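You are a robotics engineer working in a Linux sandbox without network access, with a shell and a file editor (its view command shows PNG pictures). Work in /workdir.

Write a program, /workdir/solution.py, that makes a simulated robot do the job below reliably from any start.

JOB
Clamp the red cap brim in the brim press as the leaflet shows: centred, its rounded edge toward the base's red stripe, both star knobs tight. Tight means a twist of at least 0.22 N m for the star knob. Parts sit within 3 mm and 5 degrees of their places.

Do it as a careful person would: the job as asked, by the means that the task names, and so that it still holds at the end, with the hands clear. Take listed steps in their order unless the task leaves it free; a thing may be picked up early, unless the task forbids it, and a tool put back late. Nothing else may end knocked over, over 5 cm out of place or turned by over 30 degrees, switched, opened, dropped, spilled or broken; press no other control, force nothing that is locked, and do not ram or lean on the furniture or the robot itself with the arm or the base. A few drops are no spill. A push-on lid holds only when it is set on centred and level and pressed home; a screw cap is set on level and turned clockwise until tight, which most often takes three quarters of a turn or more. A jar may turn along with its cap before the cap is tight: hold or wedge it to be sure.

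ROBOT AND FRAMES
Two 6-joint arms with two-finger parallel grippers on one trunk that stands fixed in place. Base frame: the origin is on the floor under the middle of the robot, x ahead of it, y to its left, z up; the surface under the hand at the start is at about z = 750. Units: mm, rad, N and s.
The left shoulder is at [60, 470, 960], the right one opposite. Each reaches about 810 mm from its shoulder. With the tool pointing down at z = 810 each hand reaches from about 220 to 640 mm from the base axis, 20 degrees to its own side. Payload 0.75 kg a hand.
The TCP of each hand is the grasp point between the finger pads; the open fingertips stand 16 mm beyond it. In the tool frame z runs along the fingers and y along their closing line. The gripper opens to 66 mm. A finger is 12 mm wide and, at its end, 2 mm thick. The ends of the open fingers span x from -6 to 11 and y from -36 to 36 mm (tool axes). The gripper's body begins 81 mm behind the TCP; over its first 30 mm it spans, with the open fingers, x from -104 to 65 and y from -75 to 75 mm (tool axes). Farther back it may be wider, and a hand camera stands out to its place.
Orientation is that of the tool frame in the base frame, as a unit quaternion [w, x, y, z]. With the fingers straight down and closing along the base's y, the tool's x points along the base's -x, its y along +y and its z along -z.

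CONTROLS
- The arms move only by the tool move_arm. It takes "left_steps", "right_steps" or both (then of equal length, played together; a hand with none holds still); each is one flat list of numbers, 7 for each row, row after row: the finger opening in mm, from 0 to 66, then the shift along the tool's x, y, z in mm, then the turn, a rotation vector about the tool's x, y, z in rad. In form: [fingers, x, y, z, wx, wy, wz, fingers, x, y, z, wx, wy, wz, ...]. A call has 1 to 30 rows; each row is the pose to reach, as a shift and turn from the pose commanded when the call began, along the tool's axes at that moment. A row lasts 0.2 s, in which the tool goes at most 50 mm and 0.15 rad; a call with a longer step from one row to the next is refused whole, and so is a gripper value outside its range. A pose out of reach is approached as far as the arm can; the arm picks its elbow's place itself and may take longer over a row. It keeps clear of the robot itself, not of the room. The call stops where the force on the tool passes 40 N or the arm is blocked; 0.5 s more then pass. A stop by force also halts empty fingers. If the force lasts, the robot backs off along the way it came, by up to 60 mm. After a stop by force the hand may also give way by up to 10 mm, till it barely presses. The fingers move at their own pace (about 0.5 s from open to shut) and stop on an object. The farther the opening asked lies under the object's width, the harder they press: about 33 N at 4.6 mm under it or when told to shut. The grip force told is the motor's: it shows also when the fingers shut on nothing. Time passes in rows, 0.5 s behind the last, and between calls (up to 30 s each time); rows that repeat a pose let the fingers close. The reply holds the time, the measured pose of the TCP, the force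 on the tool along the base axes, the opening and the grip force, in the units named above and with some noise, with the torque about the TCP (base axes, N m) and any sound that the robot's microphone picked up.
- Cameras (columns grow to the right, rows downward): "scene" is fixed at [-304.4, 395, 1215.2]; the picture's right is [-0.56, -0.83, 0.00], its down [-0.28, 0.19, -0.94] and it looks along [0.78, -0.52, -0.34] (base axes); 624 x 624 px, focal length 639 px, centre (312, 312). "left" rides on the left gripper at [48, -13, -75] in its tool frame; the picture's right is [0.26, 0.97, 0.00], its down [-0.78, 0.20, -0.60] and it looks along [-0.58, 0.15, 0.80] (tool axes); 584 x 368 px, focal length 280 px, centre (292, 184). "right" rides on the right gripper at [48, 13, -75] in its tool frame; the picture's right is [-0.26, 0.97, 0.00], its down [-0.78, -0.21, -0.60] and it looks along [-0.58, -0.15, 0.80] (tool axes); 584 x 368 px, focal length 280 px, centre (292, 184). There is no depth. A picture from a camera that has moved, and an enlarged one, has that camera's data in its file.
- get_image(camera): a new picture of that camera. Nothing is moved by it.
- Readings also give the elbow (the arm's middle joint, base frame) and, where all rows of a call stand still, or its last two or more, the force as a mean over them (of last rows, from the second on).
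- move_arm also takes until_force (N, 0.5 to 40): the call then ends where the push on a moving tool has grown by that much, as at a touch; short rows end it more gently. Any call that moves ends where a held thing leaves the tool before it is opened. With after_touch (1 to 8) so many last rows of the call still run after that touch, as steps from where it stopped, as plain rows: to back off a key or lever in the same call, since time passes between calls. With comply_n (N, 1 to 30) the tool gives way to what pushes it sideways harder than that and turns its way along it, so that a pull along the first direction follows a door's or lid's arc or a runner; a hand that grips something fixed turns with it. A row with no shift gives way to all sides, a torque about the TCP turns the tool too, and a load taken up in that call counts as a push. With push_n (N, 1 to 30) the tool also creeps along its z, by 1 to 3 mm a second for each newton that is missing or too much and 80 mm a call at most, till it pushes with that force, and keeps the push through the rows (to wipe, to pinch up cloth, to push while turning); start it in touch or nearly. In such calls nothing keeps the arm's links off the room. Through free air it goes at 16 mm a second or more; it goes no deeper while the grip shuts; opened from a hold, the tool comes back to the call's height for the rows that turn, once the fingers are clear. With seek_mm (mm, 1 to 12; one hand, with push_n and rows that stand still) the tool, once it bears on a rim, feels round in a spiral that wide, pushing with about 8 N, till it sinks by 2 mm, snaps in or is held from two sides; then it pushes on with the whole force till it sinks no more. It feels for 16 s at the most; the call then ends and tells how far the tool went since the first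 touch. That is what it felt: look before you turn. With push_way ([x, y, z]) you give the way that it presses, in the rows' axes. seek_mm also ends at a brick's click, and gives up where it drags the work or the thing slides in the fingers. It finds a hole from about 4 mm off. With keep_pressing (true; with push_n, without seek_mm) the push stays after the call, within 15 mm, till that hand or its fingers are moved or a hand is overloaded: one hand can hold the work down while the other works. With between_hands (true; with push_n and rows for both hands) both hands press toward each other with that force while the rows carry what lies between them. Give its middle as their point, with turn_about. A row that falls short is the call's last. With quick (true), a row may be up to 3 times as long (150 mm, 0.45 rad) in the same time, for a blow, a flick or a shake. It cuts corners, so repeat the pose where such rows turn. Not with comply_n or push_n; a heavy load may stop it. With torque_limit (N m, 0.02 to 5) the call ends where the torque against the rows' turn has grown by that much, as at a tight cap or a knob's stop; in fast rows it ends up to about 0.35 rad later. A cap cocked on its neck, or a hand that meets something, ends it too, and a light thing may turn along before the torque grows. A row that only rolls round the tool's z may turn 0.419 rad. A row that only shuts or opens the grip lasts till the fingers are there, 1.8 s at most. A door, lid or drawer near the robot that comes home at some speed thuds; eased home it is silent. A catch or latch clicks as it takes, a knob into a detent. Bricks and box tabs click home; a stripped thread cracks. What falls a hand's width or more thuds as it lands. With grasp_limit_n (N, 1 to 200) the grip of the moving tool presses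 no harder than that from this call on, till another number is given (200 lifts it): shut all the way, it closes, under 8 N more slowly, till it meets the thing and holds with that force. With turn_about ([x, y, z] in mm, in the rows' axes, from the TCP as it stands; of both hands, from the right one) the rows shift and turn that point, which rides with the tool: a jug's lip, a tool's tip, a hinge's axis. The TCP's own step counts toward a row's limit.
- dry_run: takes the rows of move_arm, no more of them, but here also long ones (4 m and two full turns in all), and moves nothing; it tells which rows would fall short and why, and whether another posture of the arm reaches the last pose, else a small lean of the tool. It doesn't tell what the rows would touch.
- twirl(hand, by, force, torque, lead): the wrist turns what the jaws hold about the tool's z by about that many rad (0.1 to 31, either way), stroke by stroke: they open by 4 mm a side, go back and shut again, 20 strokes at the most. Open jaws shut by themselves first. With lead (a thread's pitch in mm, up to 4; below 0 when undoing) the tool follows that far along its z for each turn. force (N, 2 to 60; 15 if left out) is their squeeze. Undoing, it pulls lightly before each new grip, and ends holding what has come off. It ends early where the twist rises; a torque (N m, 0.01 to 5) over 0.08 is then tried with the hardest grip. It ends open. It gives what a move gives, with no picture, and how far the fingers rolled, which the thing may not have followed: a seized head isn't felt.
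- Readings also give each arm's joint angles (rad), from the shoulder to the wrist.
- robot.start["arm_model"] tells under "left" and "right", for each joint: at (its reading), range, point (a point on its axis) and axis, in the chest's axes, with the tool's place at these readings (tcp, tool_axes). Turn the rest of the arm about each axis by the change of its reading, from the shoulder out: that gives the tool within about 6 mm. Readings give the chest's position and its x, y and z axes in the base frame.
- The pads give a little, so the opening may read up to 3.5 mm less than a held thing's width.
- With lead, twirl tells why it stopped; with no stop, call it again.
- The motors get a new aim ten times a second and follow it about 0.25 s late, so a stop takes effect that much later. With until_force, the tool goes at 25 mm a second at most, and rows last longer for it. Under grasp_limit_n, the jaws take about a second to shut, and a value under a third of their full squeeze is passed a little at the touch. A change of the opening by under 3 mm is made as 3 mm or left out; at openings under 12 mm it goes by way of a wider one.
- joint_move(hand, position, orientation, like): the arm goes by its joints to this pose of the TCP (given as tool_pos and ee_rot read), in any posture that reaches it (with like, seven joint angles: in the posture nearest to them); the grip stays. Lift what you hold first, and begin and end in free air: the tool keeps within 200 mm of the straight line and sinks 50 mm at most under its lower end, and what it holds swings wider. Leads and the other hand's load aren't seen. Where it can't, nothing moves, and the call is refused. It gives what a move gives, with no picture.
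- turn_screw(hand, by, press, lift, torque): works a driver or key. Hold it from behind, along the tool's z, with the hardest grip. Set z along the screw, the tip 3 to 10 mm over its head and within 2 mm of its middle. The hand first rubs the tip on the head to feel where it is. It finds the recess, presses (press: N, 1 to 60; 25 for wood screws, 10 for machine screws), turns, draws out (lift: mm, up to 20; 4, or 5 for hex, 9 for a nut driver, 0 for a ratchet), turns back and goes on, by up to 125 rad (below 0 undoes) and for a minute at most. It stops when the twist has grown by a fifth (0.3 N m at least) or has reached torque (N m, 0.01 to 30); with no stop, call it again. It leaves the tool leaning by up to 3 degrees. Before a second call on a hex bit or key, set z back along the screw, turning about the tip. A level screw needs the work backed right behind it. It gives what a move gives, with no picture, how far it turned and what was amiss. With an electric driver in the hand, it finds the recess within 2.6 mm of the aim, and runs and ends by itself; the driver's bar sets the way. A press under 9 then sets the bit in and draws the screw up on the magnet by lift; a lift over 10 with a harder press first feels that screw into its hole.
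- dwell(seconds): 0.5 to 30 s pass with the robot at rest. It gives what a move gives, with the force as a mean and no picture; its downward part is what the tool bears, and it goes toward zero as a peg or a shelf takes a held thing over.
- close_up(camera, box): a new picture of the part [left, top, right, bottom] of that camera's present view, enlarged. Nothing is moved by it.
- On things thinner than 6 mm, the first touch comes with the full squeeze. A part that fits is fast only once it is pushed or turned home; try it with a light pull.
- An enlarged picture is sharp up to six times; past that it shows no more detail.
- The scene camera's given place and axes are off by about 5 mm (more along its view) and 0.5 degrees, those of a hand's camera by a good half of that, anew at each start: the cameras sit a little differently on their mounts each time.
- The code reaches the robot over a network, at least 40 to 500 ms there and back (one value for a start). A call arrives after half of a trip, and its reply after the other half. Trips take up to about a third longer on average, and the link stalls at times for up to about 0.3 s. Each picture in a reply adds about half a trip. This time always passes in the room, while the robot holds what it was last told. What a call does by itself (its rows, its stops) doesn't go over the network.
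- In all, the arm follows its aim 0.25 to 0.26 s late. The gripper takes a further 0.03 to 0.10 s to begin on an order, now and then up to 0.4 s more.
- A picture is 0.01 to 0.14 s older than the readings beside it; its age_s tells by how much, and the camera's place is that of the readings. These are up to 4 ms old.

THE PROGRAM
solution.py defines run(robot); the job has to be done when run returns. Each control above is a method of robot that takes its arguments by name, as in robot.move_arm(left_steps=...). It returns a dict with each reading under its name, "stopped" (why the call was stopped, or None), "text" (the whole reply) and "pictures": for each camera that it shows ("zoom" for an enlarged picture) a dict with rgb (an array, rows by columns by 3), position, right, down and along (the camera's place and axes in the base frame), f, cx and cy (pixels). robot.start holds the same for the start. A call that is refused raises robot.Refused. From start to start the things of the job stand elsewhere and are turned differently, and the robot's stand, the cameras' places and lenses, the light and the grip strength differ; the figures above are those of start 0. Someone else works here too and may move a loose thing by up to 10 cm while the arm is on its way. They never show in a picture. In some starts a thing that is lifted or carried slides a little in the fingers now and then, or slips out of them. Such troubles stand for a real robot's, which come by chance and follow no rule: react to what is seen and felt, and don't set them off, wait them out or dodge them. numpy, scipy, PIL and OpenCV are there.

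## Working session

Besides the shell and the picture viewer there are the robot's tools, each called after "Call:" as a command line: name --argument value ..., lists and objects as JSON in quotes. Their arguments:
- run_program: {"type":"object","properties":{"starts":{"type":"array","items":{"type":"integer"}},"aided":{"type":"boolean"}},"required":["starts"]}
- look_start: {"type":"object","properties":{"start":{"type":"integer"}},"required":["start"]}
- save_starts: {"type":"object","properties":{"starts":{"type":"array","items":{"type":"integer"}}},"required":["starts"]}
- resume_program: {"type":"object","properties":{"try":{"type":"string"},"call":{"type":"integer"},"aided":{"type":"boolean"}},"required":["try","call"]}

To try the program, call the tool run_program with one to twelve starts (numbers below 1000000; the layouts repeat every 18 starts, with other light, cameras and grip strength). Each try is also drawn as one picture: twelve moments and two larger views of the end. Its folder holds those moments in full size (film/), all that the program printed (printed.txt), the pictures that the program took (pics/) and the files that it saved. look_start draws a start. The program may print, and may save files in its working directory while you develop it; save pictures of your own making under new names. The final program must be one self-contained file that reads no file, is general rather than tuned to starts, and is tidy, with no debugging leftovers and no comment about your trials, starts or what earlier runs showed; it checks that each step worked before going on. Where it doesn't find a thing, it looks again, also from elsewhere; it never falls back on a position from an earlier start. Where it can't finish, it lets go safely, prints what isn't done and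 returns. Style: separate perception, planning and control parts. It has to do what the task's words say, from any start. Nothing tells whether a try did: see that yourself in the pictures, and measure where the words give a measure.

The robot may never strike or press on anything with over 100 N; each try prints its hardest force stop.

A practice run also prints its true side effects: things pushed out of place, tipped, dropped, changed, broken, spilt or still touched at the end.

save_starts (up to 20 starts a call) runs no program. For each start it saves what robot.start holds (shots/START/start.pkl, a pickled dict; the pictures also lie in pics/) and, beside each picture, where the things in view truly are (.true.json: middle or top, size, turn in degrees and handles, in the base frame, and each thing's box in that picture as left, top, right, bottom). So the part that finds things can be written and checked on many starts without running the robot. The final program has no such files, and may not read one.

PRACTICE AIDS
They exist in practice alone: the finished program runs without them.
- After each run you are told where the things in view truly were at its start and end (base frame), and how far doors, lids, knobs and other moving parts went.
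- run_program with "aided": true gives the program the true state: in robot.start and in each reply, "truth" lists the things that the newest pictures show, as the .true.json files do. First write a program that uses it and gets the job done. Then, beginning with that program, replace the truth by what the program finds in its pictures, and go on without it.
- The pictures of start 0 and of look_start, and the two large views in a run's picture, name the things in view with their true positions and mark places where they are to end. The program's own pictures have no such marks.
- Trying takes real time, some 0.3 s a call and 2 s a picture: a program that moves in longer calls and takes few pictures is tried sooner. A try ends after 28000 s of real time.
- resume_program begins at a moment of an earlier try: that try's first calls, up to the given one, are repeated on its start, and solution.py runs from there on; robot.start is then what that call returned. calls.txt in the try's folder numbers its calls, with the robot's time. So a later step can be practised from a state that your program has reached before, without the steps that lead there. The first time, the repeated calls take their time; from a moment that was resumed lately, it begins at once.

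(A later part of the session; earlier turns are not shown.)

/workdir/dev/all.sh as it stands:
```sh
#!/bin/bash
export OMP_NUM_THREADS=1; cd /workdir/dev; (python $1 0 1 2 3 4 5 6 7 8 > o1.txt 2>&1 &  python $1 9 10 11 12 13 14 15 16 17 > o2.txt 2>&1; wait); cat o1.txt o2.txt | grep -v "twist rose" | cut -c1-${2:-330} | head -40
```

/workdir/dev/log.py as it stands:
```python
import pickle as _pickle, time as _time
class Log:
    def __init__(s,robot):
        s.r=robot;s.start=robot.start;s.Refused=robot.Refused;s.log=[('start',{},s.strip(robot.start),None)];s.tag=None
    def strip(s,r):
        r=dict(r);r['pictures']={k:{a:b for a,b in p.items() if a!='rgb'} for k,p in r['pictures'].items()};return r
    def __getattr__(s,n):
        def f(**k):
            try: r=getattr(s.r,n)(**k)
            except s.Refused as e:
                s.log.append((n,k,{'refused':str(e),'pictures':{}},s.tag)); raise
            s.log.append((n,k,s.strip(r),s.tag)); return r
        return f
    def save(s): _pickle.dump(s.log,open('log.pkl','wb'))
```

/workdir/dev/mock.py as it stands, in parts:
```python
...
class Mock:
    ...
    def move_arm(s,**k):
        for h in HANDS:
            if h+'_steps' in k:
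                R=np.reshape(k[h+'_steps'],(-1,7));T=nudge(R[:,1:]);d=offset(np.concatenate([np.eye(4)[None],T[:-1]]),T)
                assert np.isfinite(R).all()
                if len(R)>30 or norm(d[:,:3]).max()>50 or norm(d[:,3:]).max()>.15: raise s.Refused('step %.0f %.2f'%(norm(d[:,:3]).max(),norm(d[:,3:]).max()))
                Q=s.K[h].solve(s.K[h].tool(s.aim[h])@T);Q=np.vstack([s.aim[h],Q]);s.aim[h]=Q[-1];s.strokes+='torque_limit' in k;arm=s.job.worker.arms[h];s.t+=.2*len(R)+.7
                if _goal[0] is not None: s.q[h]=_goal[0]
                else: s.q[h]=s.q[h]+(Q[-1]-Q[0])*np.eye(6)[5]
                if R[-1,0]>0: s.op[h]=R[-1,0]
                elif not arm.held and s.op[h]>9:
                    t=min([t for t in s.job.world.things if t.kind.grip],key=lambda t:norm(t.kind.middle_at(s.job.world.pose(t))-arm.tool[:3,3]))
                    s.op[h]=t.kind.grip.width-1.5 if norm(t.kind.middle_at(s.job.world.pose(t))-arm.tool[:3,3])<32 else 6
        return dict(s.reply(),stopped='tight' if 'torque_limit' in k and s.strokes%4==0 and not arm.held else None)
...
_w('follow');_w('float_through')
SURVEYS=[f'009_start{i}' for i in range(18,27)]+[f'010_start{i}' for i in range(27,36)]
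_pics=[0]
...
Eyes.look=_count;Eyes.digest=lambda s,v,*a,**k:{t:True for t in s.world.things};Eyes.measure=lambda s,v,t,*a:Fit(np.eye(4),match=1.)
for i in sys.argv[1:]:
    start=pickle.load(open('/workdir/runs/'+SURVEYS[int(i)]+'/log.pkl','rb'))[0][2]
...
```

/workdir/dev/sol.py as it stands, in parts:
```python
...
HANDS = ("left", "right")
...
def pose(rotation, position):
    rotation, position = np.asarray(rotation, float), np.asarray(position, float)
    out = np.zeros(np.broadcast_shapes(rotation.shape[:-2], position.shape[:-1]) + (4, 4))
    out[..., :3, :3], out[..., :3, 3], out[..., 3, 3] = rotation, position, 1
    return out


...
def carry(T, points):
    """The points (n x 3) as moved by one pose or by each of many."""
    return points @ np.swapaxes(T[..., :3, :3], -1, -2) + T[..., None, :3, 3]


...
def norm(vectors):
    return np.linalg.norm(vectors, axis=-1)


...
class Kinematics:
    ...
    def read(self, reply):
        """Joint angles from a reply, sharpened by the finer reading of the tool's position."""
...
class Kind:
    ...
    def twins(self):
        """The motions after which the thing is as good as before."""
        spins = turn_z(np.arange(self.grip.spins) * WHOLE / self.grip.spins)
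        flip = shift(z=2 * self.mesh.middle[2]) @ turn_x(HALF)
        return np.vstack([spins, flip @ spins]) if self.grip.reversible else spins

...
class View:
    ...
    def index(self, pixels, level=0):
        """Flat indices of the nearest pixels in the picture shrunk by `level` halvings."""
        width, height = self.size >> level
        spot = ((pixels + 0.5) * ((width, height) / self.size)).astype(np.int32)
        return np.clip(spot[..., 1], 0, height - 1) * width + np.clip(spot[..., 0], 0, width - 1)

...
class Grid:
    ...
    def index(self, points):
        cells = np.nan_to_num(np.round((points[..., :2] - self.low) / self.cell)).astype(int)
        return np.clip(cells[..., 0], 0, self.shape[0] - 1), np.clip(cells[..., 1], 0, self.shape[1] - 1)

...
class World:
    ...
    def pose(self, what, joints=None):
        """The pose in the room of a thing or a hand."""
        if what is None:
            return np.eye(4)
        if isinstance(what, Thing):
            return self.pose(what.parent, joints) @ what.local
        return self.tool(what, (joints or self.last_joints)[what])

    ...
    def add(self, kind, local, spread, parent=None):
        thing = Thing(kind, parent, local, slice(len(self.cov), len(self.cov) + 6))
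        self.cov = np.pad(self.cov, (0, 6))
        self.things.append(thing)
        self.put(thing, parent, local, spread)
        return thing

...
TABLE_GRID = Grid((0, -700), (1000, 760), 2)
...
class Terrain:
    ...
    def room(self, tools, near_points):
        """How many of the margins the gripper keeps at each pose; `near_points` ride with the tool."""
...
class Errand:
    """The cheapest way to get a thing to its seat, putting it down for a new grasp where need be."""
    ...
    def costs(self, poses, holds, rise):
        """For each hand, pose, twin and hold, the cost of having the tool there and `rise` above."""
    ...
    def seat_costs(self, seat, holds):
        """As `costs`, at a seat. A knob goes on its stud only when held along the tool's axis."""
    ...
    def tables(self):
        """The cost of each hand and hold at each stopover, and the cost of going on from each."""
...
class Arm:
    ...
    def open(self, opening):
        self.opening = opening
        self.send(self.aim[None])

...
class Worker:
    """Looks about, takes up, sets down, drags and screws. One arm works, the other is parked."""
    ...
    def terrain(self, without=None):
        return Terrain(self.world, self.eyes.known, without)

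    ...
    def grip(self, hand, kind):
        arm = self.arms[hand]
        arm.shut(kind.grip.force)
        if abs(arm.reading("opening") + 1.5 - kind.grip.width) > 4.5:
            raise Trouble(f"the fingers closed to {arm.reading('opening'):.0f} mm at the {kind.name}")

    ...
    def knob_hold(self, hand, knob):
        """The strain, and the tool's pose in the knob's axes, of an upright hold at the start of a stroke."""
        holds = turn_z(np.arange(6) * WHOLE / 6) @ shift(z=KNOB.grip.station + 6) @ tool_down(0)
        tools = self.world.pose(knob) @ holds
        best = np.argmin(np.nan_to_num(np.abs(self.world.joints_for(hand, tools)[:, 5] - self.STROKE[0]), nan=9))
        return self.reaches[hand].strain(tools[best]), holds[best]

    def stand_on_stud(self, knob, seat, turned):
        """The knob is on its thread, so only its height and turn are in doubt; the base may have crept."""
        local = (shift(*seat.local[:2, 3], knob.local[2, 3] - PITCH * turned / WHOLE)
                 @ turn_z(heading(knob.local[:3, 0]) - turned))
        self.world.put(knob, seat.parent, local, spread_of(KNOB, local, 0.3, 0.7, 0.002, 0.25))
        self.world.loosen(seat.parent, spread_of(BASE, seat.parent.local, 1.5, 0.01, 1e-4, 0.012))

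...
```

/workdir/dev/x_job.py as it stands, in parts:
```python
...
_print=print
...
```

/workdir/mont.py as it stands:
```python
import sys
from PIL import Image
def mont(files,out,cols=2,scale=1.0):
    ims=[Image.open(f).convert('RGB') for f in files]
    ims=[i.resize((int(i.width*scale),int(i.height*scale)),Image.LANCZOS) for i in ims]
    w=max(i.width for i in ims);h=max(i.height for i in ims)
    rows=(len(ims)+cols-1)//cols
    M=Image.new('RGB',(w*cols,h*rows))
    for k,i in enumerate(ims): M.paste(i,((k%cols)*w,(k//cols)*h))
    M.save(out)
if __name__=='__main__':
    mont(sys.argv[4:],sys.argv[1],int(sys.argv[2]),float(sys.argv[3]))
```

```bash
cd /workdir; grep -E "stroke|twist|Trouble|TIGHTEN|miss star|END|see" runs/019_start36/trace.txt | cut -c1-200 | sed 's/PRINT *//' | head -90
```

```text
[201 407s] miss star knob [  33.1 -183.5  -76.6] [-0.4  1.2 -6.4]
[204 414s] see right 204 pres75 leaf100 B88 star92
[206 417s] see right 206 leaf100 B92 star90
[210 423s] see right 210 B100 star100
[212 427s] see right 212 pres76 leaf100 B91 uppe80 star98 wash56
[216 436s] see right 216 leaf100 B97 uppe81 brim72 star97 star100
[219 440s] see right 219 leaf100 B90 uppe82 brim89 star94 star100
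[219 440s] miss star knob [ 0.9 -0.1  7.9] [-0.1 -0.6  1.2]
[219 440s] miss star knob [ 0.9 -0.1  7.9] [-0.1 -0.6  1.2]
[219 440s] miss star knob [ 0.9 -0.1  7.9] [-0.1 -0.6  1.2]
[219 440s] TIGHTEN star knob
[222 450s] see right 222 pres77 B89 B84 uppe93 brim75 star87 wash81
[224 452s] see right 224 pres75 B100 B93 uppe93 brim86 star84 wash72
[229 470s] stroke 4.46 0.11 [ 451.  -102.   865.7] [-0.6, -2.3, -3.9] 35.3 [ 1.  -0.7  7.8] [[452.0, -102.0, 854.0], [252.0, -187.0, 763.0]]
[232 474s] see right 232 pres81 leaf92 B100 B99 uppe81 lowe62 brim91 star92 wash70
[237 489s] stroke 4.19 0.13 [ 451.1 -103.7  865. ] [-2.1, -2.5, -3.9] 35.3 [ 0.1 -0.4  7. ] [[452.0, -102.0, 853.0], [252.0, -187.0, 763.0]]
[240 493s] see right 240 pres79 leaf92 B100 B99 uppe85 lowe61 brim92 star92 wash76
[246 509s] stroke 4.19 0.1 [ 451.3 -102.1  863.8] [-7.9, -8.4, -4.2] 35.3 [ 0.2 -0.4  6.3] [[452.0, -102.0, 852.0], [252.0, -187.0, 763.0]]
[249 513s] see right 249 pres80 leaf93 B100 B99 uppe85 lowe65 brim93 star92 wash67
[254 530s] stroke 4.18 0.11 [ 451.2 -103.1  863.5] [-4.6, -4.9, -3.0] 35.3 [ 0.2 -0.4  5.4] [[452.0, -102.0, 851.0], [252.0, -187.0, 763.0]]
[257 534s] see right 257 pres79 leaf92 B100 B99 uppe83 lowe62 brim93 star91 wash66
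[262 547s] stroke 4.19 0.13 [ 451.  -101.9  863.5] [0.7, -2.1, -0.1] 35.3 [ 0.2 -0.5  4.6] [[452.0, -102.0, 850.0], [252.0, -187.0, 763.0]]
[265 551s] see right 265 pres82 leaf92 B100 B99 uppe82 lowe65 brim93 star92 wash84
[270 567s] stroke 4.18 0.17 [ 451.1 -103.9  859.7] [-4.1, -4.8, -2.5] 35.3 [ 0.1 -0.4  3.8] [[452.0, -102.0, 849.0], [252.0, -187.0, 763.0]]
[273 571s] see right 273 pres78 leaf94 B100 B99 uppe86 lowe58 lowe65 brim96 star91 wash82
[279 586s] stroke 4.2 0.14 [ 451.2 -103.5  860. ] [-0.2, -1.6, 1.1] 35.3 [ 0.2 -0.4  3. ] [[452.0, -102.0, 849.0], [252.0, -187.0, 763.0]]
[282 590s] see right 282 pres79 leaf93 B100 B98 uppe84 lowe58 lowe84 brim24 brim89 star92 wash73
[287 605s] stroke 4.19 0.12 [ 450.9 -102.2  860.9] [-0.1, 0.2, 0.1] 35.3 [ 0.  -0.4  2.2] [[452.0, -102.0, 848.0], [252.0, -187.0, 763.0]]
[290 609s] see right 290 pres79 leaf92 B100 B99 uppe89 lowe62 brim94 star91 wash78
[297 622s] twist 0.34 0.13 -0.09
[298 624s] twist 0.41 0.13 -0.03
[299 625s] twist 0.48 0.13 0.02
[299 625s] stroke 2.0 0.48 [ 451.7 -102.1  858.1] [5.7, 4.7, -6.5] 35.3 [ 0.1 -0.4  1.6] [[452.0, -102.0, 847.0], [252.0, -187.0, 763.0]]
[301 628s] miss star knob [  80.2 -163.3  -84.9] [-0.4  0.3 -4.6]
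[304 632s] see right 304 pres60 leaf97 B95 uppe25 uppe93 lowe100 brim90 slee90 star78 star88 wash86
[306 635s] see right 306 pres39 pres50 B100 uppe77 lowe100 brim100 slee86 star89
[310 642s] see right 310 pres65 B91 uppe98 lowe100 brim100 slee83 star100
[312 646s] see right 312 pres60 B97 uppe48 uppe67 brim4 brim100 star92
[316 652s] see right 316 pres43 pres65 B100 uppe65 lowe97 brim100 star89
[316 652s] miss star knob [ 105.9 -102.3  -84. ] [ 0.9 -1.1 -4.4]
[316 652s] miss star knob [ 105.9 -102.3  -84. ] [ 0.9 -1.1 -4.4]
[318 656s] see right 318 pres82 leaf100 B88 uppe77 lowe98 brim97 slee100 star57 star91 wash92
[320 659s] see right 320 pres72 leaf100 B85 uppe82 lowe94 brim100 slee97 star92
[324 665s] see right 324 pres72 leaf100 B100 uppe82 lowe90 brim96 slee97 star93
[326 669s] see right 326 pres72 B85 uppe82 lowe88 brim65 star97 wash88
[330 680s] see right 330 pres98 B98 uppe98 brim93 star88 wash73
[333 684s] see right 333 pres98 B99 uppe98 brim95 star100
[333 684s] miss star knob [0.3 0.1 7.6] [ 0.4 -0.7 -4.2]
[333 684s] miss star knob [0.3 0.1 7.6] [ 0.4 -0.7 -4.2]
[333 684s] miss star knob [0.3 0.1 7.6] [ 0.4 -0.7 -4.2]
[333 684s] TIGHTEN star knob
[336 692s] see right 336 pres81 B100 uppe94 star84
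[338 695s] see right 338 pres88 B100 uppe96 star93
[342 710s] stroke 3.93 0.09 [249.2  -4.9 866.5] [-0.7, -2.9, -5.5] 35.3 [ 0.  -0.4  7.9] [[452.0, -102.0, 847.0], [249.0, -6.0, 854.0]]
[345 714s] see right 345 pres87 B98 uppe82 star83
[350 728s] stroke 4.19 0.18 [249.4  -5.  867.7] [1.3, 0.4, -2.9] 35.3 [ 0.1 -0.3  7.6] [[452.0, -102.0, 847.0], [249.0, -6.0, 853.0]]
[353 732s] see right 353 pres87 B100 uppe93 star86
[358 747s] stroke 4.18 0.13 [249.6  -5.9 865. ] [0.3, -0.7, -2.0] 35.3 [ 0.2 -0.3  7. ] [[452.0, -102.0, 847.0], [249.0, -6.0, 852.0]]
[361 751s] see right 361 pres88 B95 uppe95 star87
[366 766s] stroke 4.18 0.14 [249.3  -5.8 863.9] [1.9, 6.0, -0.1] 35.3 [ 0.2 -0.3  6.2] [[452.0, -102.0, 847.0], [249.0, -6.0, 851.0]]
[369 770s] see right 369 pres90 B100 uppe92 star87
[373 784s] stroke 4.18 0.16 [248.9  -4.9 864.5] [1.8, 1.7, 0.0] 35.3 [ 0.2 -0.4  5.3] [[452.0, -102.0, 847.0], [249.0, -7.0, 850.0]]
[376 788s] see right 376 pres91 B98 uppe96 star86
[381 803s] stroke 4.19 0.16 [249.2  -5.8 864.1] [0.6, 0.4, -0.3] 35.3 [ 0.2 -0.3  4.4] [[452.0, -102.0, 847.0], [249.0, -6.0, 850.0]]
[384 807s] see right 384 pres89 B100 uppe95 star89
[389 821s] stroke 4.2 0.11 [249.4  -6.  862.2] [1.7, 1.4, -1.1] 35.3 [ 0.2 -0.3  3.6] [[452.0, -102.0, 847.0], [249.0, -6.0, 849.0]]
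[392 825s] see right 392 pres91 B98 uppe87 star89
[396 839s] stroke 4.18 0.11 [248.4  -4.5 862. ] [1.4, 1.0, -0.5] 35.3 [ 0.2 -0.3  2.8] [[452.0, -102.0, 847.0], [249.0, -7.0, 848.0]]
[399 843s] see right 399 pres89 B100 uppe98 star94
[406 856s] twist 0.42 0.14 0.1
[407 857s] twist 0.47 0.14 0.15
[407 857s] stroke 2.14 0.47 [248.9  -5.6 859.8] [1.3, -0.3, -11.1] 35.3 [ 0.3 -0.3  2.1] [[452.0, -102.0, 847.0], [249.0, -7.0, 847.0]]
[411 865s] END real 1182
```

View /workdir/runs/019_start36/film.png

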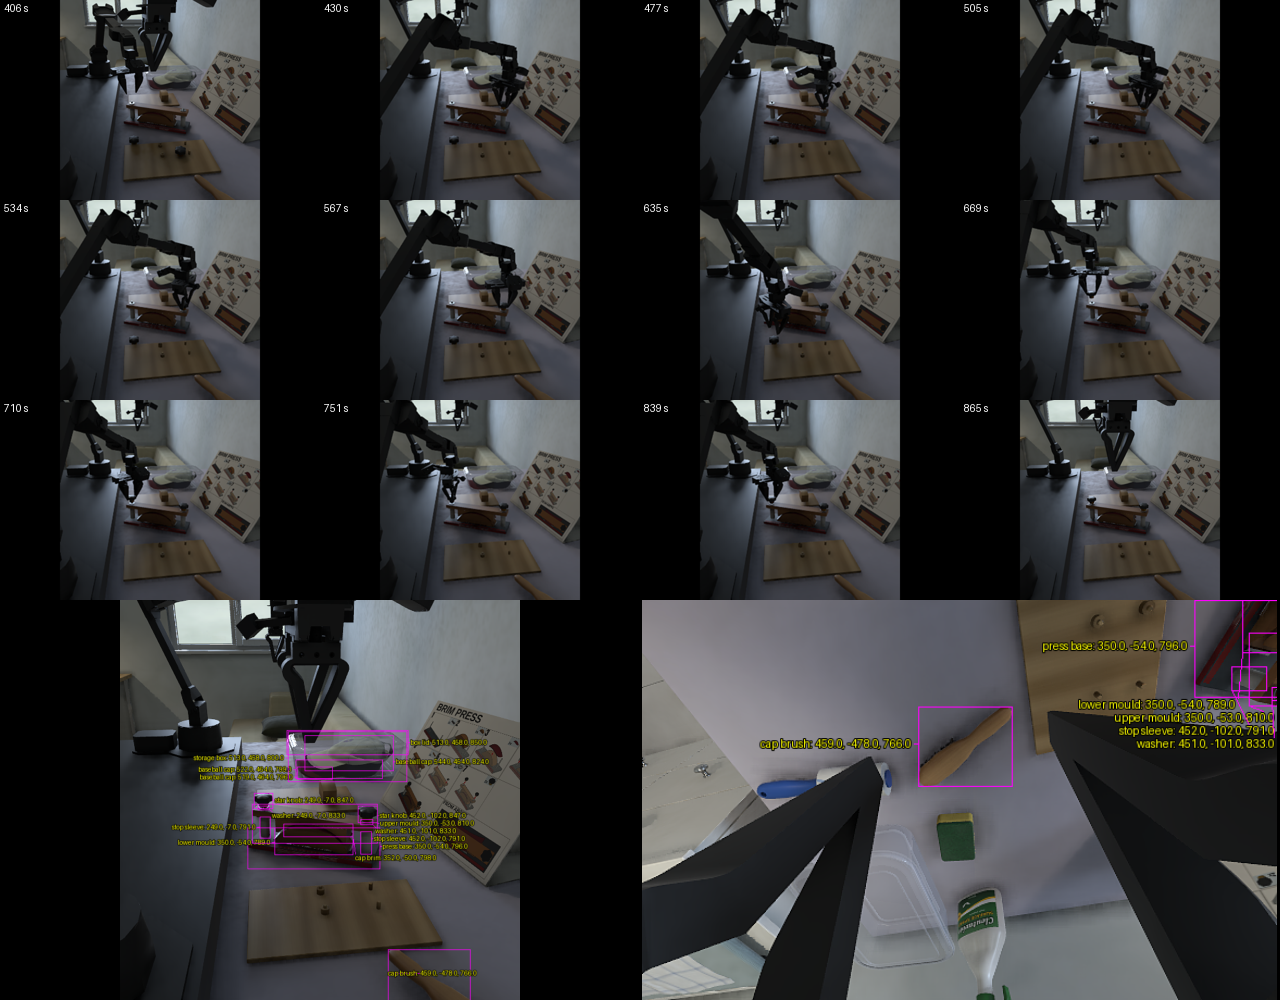

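```bash
cd /workdir
python - <<'E'
f='/workdir/dev/mock.py';s=open(f).read()
s=s.replace("norm(d[:,3:]).max()>.15:","(norm(d[:,3:])>np.where(norm(d[:,:5])<1e-3,.419,.15)).any():")
open(f,'w').write(s)
E
cd dev; ./all.sh mock.py 260; cat u6.py | head -30
```

```text
288 Trouble: the star knob turns without getting tight
399 Trouble: the fingers closed to 22 mm at the star knob
408 Trouble: the fingers closed to 22 mm at the star knob
417 Trouble: the fingers closed to 22 mm at the star knob
0 Dr lowL14 briL14 sleR0 sleR0 uppR0 wasR0 wasR0 knoR0 !! Trouble('the star knob would not go to its place') attempt | 423 calls 94 pics 767s cpu 12s
317 Trouble: the star knob turns without getting tight
428 Trouble: the fingers closed to 22 mm at the star knob
437 Trouble: the fingers closed to 22 mm at the star knob
446 Trouble: the fingers closed to 22 mm at the star knob
1 Dr Dr Dr lowL7* lowL14 briL14 sleR7 sleR52 uppR0 wasR0 wasR7 knoR0 !! Trouble('the star knob would not go to its place') attempt | 452 calls 107 pics 840s cpu 21s
307 Trouble: the star knob turns without getting tight
419 Trouble: the fingers closed to 22 mm at the star knob
430 Trouble: the fingers closed to 22 mm at the star knob
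441 Trouble: the fingers closed to 22 mm at the star knob
2 Dl Dl lowL7 briL0 sleR22 sleR7 uppR0 wasR22 wasR0 knoR7* knoL0 !! Trouble('the star knob would not go to its place') attempt | 448 calls 103 pics 839s cpu 19s
312 Trouble: the star knob turns without getting tight
423 Trouble: the fingers closed to 22 mm at the star knob
432 Trouble: the fingers closed to 22 mm at the star knob
441 Trouble: the fingers closed to 22 mm at the star knob
3 Dl Dl Dl lowR22 briL0 sleR7 sleL30 uppR22 wasR0 wasL15 knoR0 !! Trouble('the star knob would not go to its place') attempt | 447 calls 102 pics 840s cpu 16s
32 Trouble: no hand can bring the brim to its place
37 Trouble: no hand can bring the brim to its place
40 Trouble: no hand can bring the brim to its place
43 Trouble: no hand can bring the brim to its place
46 Trouble: no hand can bring the brim to its place
49 Trouble: no hand can bring the brim to its place
52 Trouble: no hand can bring the brim to its place
55 Trouble: no hand can bring the brim to its place
58 Trouble: no hand can bring the brim to its place
4 Dr Dl lowL7 !! Trouble('the brim would not go to its place') g fill attempt | 62 calls 32 pics 123s cpu 10s
289 Trouble: the star knob turns without getting tight
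519 Trouble: the star knob turns without getting tight
631 Trouble: the fingers closed to 22 mm at the star knob
642 Trouble: the fingers closed to 22 mm at the star knob
653 Trouble: the fingers closed to 22 mm at the star knob
5 Dl lowL0 briL0 sleR0 sleR22 uppR0 wasR0 wasR22 knoR0 knoR0* knoL0 !! Trouble('the star knob would not go to its place') attempt | 660 calls 127 pics 1207s cpu 20s
288 Trouble: the star knob turns without getting tight
522 Trouble: the star knob turns without getting tight
633 Trouble: the fingers closed to 22 mm at the star knob
642 Trouble: the fingers closed to 22 mm at the star knob
from dv import *
ims=[]
for n,run in enumerate(SURVEYS):
    tr=truth_of(load(run));im=np.full((330,430,3),255,'uint8');S=.36
    P=lambda p:(int(215-p[1]*S),int(330-(p[0]-20)*S))
    for s in(1,-1): cv2.circle(im,P((60,470*s)),int(575*S),(200,200,255),1)
    for t in tr:
        c=np.array(t['centre'][:2]);sz=t.get('size');y=np.radians(t['yaw'])
        if n==0: print(t['name'],t['centre'],sz,t['yaw'],t['foot_top_z'])
        R=turn_z(y)[:2,:2];a,b=sz[0]/2,sz[1]/2
        col={'press base':(0,0,0),'cap brim':(255,0,0),'stop sleeve':(0,150,0),'star knob':(0,0,255),'washer':(0,200,200),'lower mould':(200,100,0),'upper mould':(200,100,0)}.get(t['name'],(150,150,150))
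        cv2.polylines(im,[np.array([P(c+R@v) for v in[(a,b),(-a,b),(-a,-b),(a,-b)]])],True,col,1)
        if t['tilt']>2: cv2.putText(im,str(t['tilt']),P(c+(12,0)),0,.35,col)
        if t['name']=='press base':
            for s in(1,-1): cv2.circle(im,P(c+R@(112*s,0)),3,(0,0,0),-1)
            cv2.line(im,P(c+R@(130,-36)),P(c+R@(-130,-36)),(255,0,0),2)
    cv2.putText(im,str(n),(5,20),0,.7,(0,0,0));cv2.rectangle(im,(0,0),(429,329),(0,0,0));ims.append(im)
save(ims,cols=4)
```

```bash
cd /workdir && python - <<'E'
f='/workdir/dev/mock.py';s=open(f).read()
s=s.replace("SURVEYS=","""def _tighten(s,seat):
    s.stand_on_stud(seat.thing,seat,0);c=min(s.knob_hold(h,seat.thing)[0] for h in HANDS);msg.append('T%.1f'%c)
Worker.tighten=_tighten
def print(*a,**k):
    if str(a[0]).startswith('Trouble') and '!'+a[0][9:50] not in msg: msg.append('!'+a[0][9:50])
SURVEYS=""",1)
open(f,'w').write(s)
E
cd dev; ./all.sh mock.py 260; python u6.py >/dev/null; ls -la ../v | tail -3
```

```text
0 Dr lowL14 briL14 sleR0 sleR0 uppR0 wasR0 wasR0 knoR0 T0.2 knoR0* knoR0 T0.2 | 115 calls 65 pics 244s cpu 12s
1 Dr Dr Dr lowL7* lowL14 briL14 sleR7 sleR52 uppR0 wasR0 wasR7 knoR0 T0.3 knoR0 T0.1 | 135 calls 73 pics 306s cpu 17s
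2 Dl Dl lowL7 briL0 sleR22 sleR7 uppR0 wasR22 wasR0 knoR7* knoL0 T0.2 knoR0 T0.3 | 126 calls 69 pics 274s cpu 14s
3 Dl Dl Dl lowR22 briL0 sleR7 sleL30 uppR22 wasR0 wasL15 knoR0 T0.2 !no hand can bring the star knob to its pl !! Trouble('the star knob would not go to its place') g fill attempt | 144 calls 80 pics 330s cpu 15s
4 Dr Dl lowL7 !no hand can bring the brim to its place !! Trouble('the brim would not go to its place') g fill attempt | 62 calls 32 pics 123s cpu 8s
5 Dl lowL0 briL0 sleR0 sleR22 uppR0 wasR0 wasR22 knoR0 T0.4 knoR0* knoL0 T0.3 | 116 calls 65 pics 250s cpu 10s
6 Dr lowL7 briL7 sleR0 sleR0 uppR0 wasR0 wasR7 knoR0 T0.2 knoR52* knoR0 T0.2 | 118 calls 65 pics 256s cpu 13s
7 Dr Dl Dl lowL7 briL0 sleR0 sleR30 uppR0 wasR0 wasR22 knoR0 T0.3 !no hand can bring the star knob to its pl !! Trouble('the star knob would not go to its place') g fill attempt | 138 calls 80 pics 329s cpu 19s
8 Dr Dr Dr Dr lowL14 briL14 sleR0 sleR44 uppR0 wasR0 wasR0 knoR0 T0.2 knoR45* knoR44* knoR0 T0.3 | 155 calls 82 pics 360s cpu 25s
9 Dl !no hand can bring the lower mould to its  !! Trouble('the lower mould would not go to its place') g fill attempt | 31 calls 22 pics 96s cpu 7s
10 Dl Dr Dl lowL0 briL0 sleR0 sleR44* sleL0 uppR22 wasR0 wasL29 knoR0 T0.1 knoR7* knoL14* knoL0 T0.2 | 160 calls 83 pics 371s cpu 24s
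11 Dl Dl !no hand can bring the lower mould to its  !! Trouble('the lower mould would not go to its place') g fill attempt | 50 calls 26 pics 101s cpu 12s
12 Dl Dl Dr lowL0 briL15 sleR15 sleR7 uppR7 wasR15 wasR0 knoR0* knoL0 T0.2 knoR0 T0.1 | 139 calls 73 pics 314s cpu 14s
13 Dl lowL0 briL0 sleR0 sleR0 uppR0 wasR0 wasR0 knoR0 T0.1 knoR0 T0.3 | 106 calls 60 pics 225s cpu 8s
14 Dl Dr Dr Dr Dl Dl lowL0 briL0 sleR0 sleR29 uppR0 wasR0 wasR22 knoR0 T0.2 knoR25* knoR14* knoL0 T0.3 | 177 calls 90 pics 391s cpu 25s
15 Dl Dl Dl lowL0 briL15* briR29 sleR29 sleR52 !no hand can bring the upper mould to its  !! Trouble('the upper mould would not go to its place') g fill attempt | 115 calls 61 pics 289s cpu 20s
16 Dl Dl lowL0 briL0 sleR0 sleR14 uppR0 wasR0 wasR14 knoR0 T0.2 knoR0* knoL0 T0.3 | 125 calls 69 pics 279s cpu 13s
17 lowL0 briL0 sleR0* sleL0 !no hand can bring the sleeve to its place !! Trouble('the sleeve would not go to its place') g fill attempt | 66 calls 43 pics 133s cpu 17s
-rw-r--r--  1 agent agent  200514 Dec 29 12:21 a.png
-rw-r--r--  1 agent agent  241120 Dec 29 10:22 b.png
-rw-r--r--  1 agent agent 3142336 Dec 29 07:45 c.png
```

View /workdir/v/a.png

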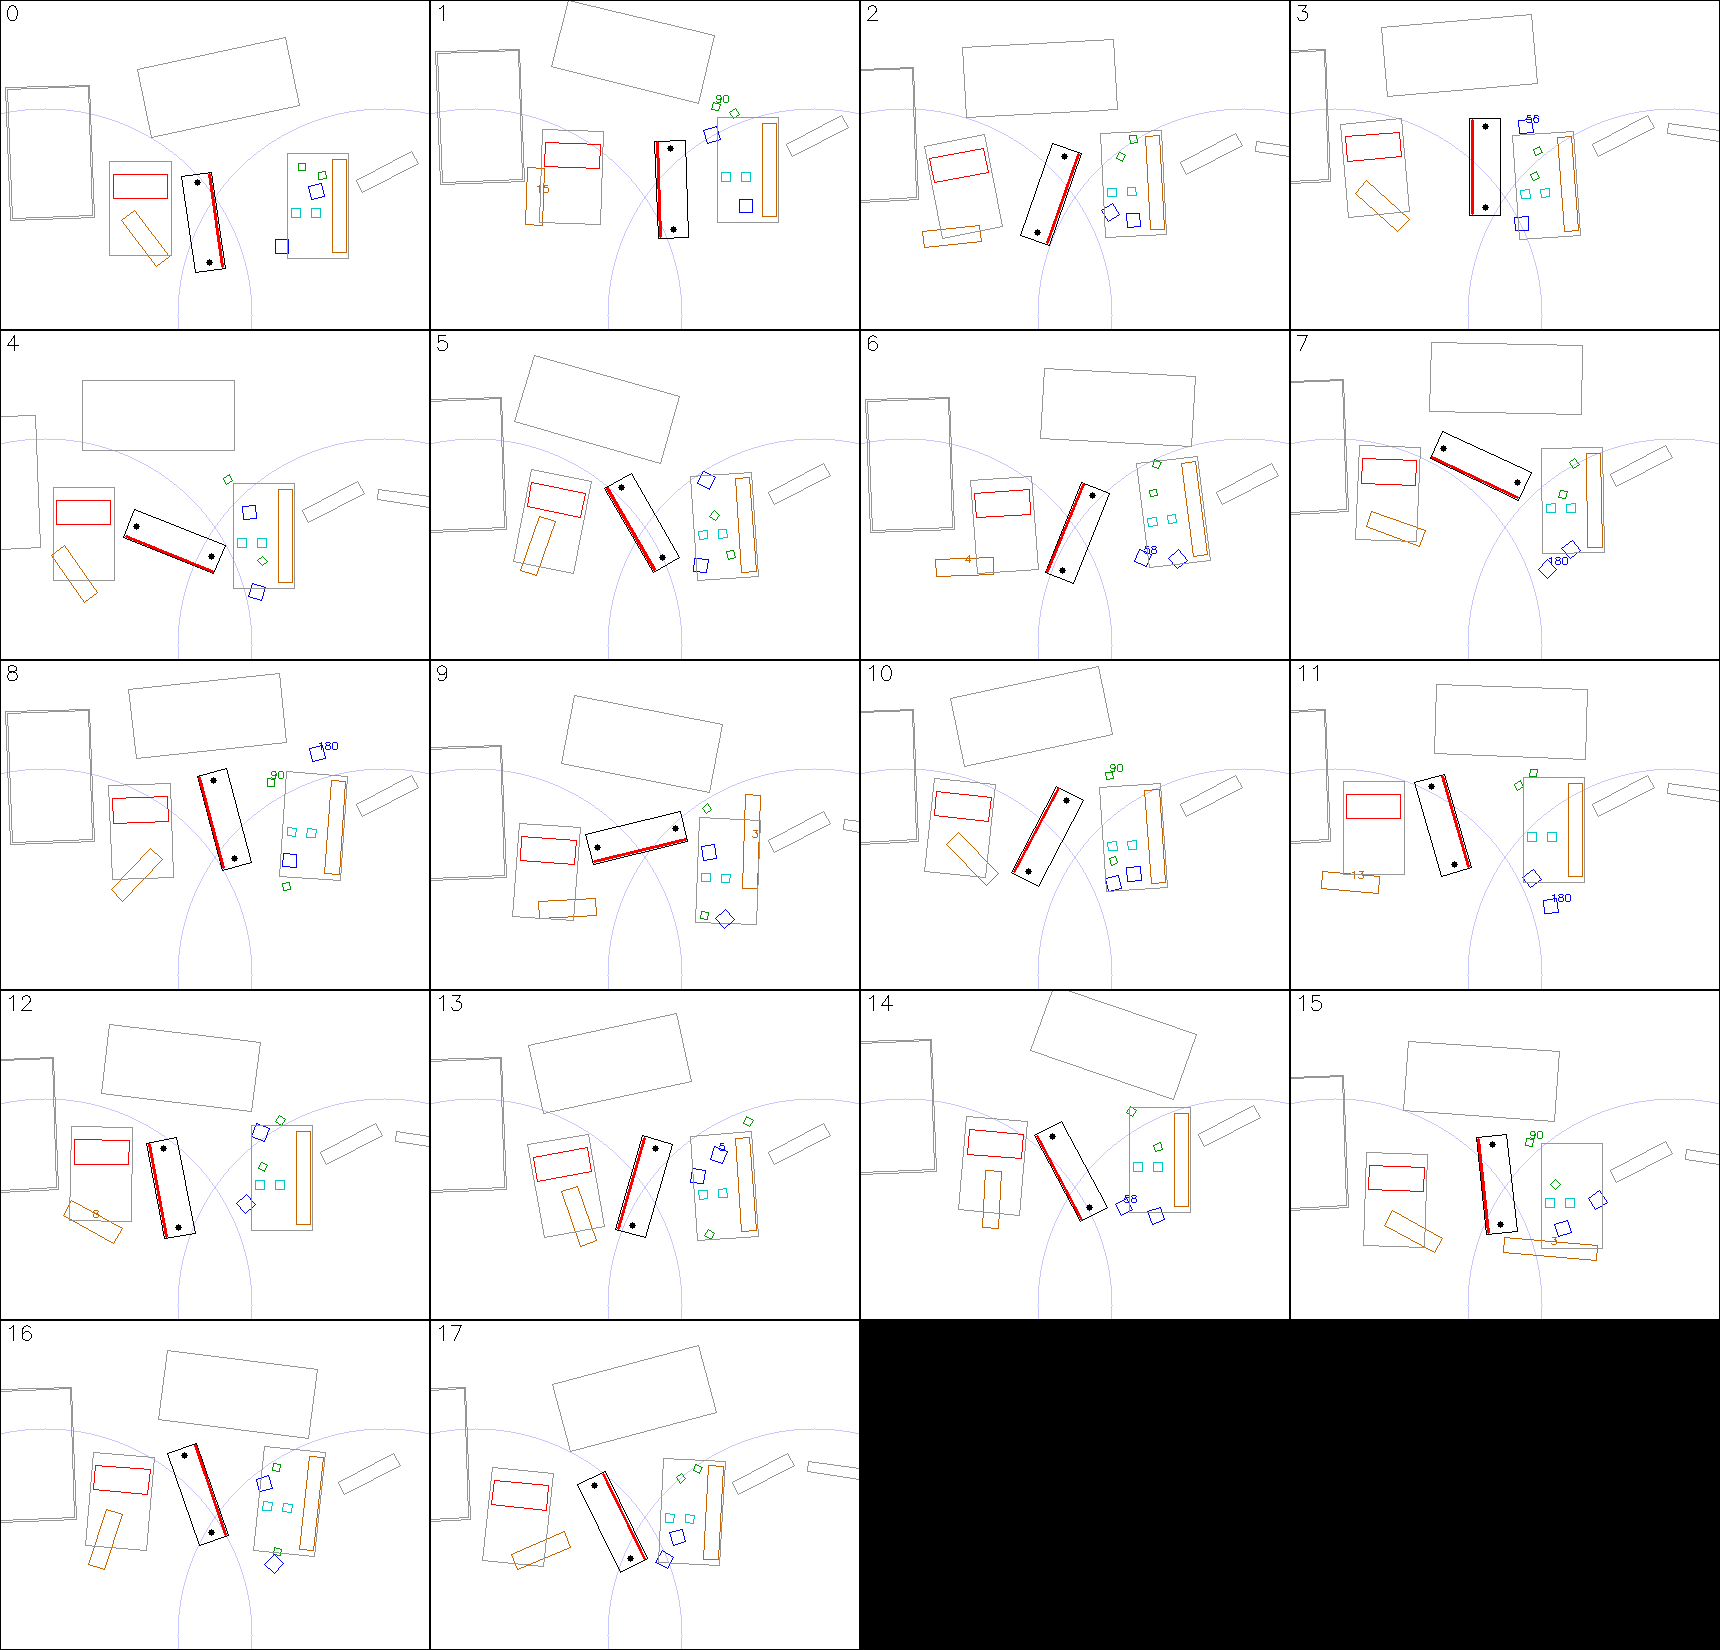

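```bash
cd /workdir/dev && cat > dbg.py <<'E'
# exec'd by mock when DBG is set: explains failing grasps
_g=Errand.grasp;_done=set()
def _grasp(s,*a):
    try: return _g(s,*a)
    except Trouble:
        if s.thing not in _done:
            _done.add(s.thing);holds,fees=s.grip.holds;T=s.world.pose(s.thing)
            here=s.costs(T[None],holds,25)[:,0];seat=s.seat_costs(s.seat,holds)
            tools=(T@s.kind.twins[:,None]@holds).reshape(-1,4,4);dn=tools[:,2,2]<-.55
            _print(s.kind.name,T[:3,3].round(),'zaxis',T[:3,2].round(2),'here',here.min((1,2)).round(1),'seat',seat.min((1,2)).round(1),'stopovers',len(s.stopovers),'room',np.bincount(s.terrain.room(tools[dn],s.fingers),minlength=7),'togo',s.tables[0].min(1).round(1),'onward',s.tables[1].min(initial=99).round(1))
            _print(' here ok holds',np.flatnonzero(np.isfinite(here).any((0,1))),'togo ok',np.flatnonzero(np.isfinite(s.tables[0]).any(0)))
            im=cv2.applyColorMap(np.clip((s.terrain.heights-750)*2.5,0,255).astype('uint8'),cv2.COLORMAP_JET)
            for P in s.stopovers: im[TABLE_GRID.index(P[:3,3])]=255
            im[TABLE_GRID.index(carry(T,s.kind.cloud))]=(255,0,255)
            cv2.imwrite('/workdir/v/t%s.png'%i,im[::-1,::-1][80:,60:-60])
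        raise
Errand.grasp=_grasp
E
sed -i "s|^for i in sys.argv\[1:\]:|if os.environ.get('DBG'): exec(open('/workdir/dev/dbg.py').read())\nfor i in sys.argv[1:]:|" mock.py; DBG=1 OMP_NUM_THREADS=1 python mock.py 3 7 9 15 2>&1 | cut -c1-330; cd ..; python mont.py v/a.png 2 1 v/t3.png v/t7.png v/t9.png v/t15.png
```

```text
star knob [578. -54. 757.] zaxis [ 0.78 -0.27  0.56] here [inf inf] seat [ 0. inf] stopovers 400 room [605  27  76  64  56   0   0] togo [0.  5.1] onward 2.0
 here ok holds [] togo ok [  6   7   8   9  10  11  12  13  14  15  16  17  18  19  20  21  22  23  24  25  26  27  28  29  30  31  32  33  34  35  36  37  38  39  40  41  42  43  54  55  56  57  58  59  60  61  62  63  64
  65  66  67  68  69  70  71  72  73  74  75  76  77  78  79  80  81  82  83  84  85  86  87  88  89  90  91  92 103 104 105 106 107 108 109 110 111 112 113 114 115 116 117 118 119 120 121 122 123
 124 125 126 127 128 129 130 131 132 133 134 135 136 137 138 139 140 141]
3 Dl Dl Dl lowR22 briL0 sleR7 sleL30 uppR22 wasR0 wasL15 knoR0 T0.2 !no hand can bring the star knob to its pl !! Trouble('the star knob would not go to its place') g fill attempt | 144 calls 80 pics 330s cpu 23s
star knob [ 267. -119.  776.] zaxis [ 0.    0.02 -1.  ] here [inf inf] seat [ 0. inf] stopovers 400 room [1152    0    0    0    0    0    0] togo [0.  2.2] onward 2.0
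 here ok holds [] togo ok [  6   7   8   9  10  11  12  13  14  15  16  17  18  19  20  21  22  23  24  25  26  27  28  29  30  31  32  33  34  35  36  37  38  39  40  41  42  43  55  56  57  58  59  60  61  62  63  64  65
  66  67  68  69  70  71  72  73  74  75  76  77  78  79  80  81  82  83  84  85  86  87  88  89  90  91  92 104 105 106 107 108 109 110 111 112 113 114 115 116 117 118 119 120 121 122 123 124 125
 126 127 128 129 130 131 132 133 134 135 136 137 138 139 140 141]
7 Dr Dl Dl lowL7 briL0 sleR0 sleR30 uppR0 wasR0 wasR22 knoR0 T0.3 !no hand can bring the star knob to its pl !! Trouble('the star knob would not go to its place') g fill attempt | 138 calls 80 pics 329s cpu 24s
lower mould [239. 215. 759.] zaxis [ 0.   -0.01  1.  ] here [inf inf] seat [0.  0.2] stopovers 84 room [26  0  0  0  0  0  0] togo [0.  0.2] onward 5.0
 here ok holds [] togo ok [ 0  1  2  3  4  5  6  7  8  9 10 11 12]
9 Dl !no hand can bring the lower mould to its  !! Trouble('the lower mould would not go to its place') g fill attempt | 31 calls 22 pics 96s cpu 8s
upper mould [ 218. -126.  755.] zaxis [0.   0.06 1.  ] here [inf inf] seat [0.7 0.8] stopovers 32 room [22  0  0  0  0  0  0] togo [0.7 0.8] onward 9.7
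 here ok holds [] togo ok [ 0  1  2  3  4  5  6  7  8  9 10]
15 Dl Dl Dl lowL0 briL15* briR29 sleR29 sleR52 !no hand can bring the upper mould to its  !! Trouble('the upper mould would not go to its place') g fill attempt | 115 calls 61 pics 289s cpu 26s
```

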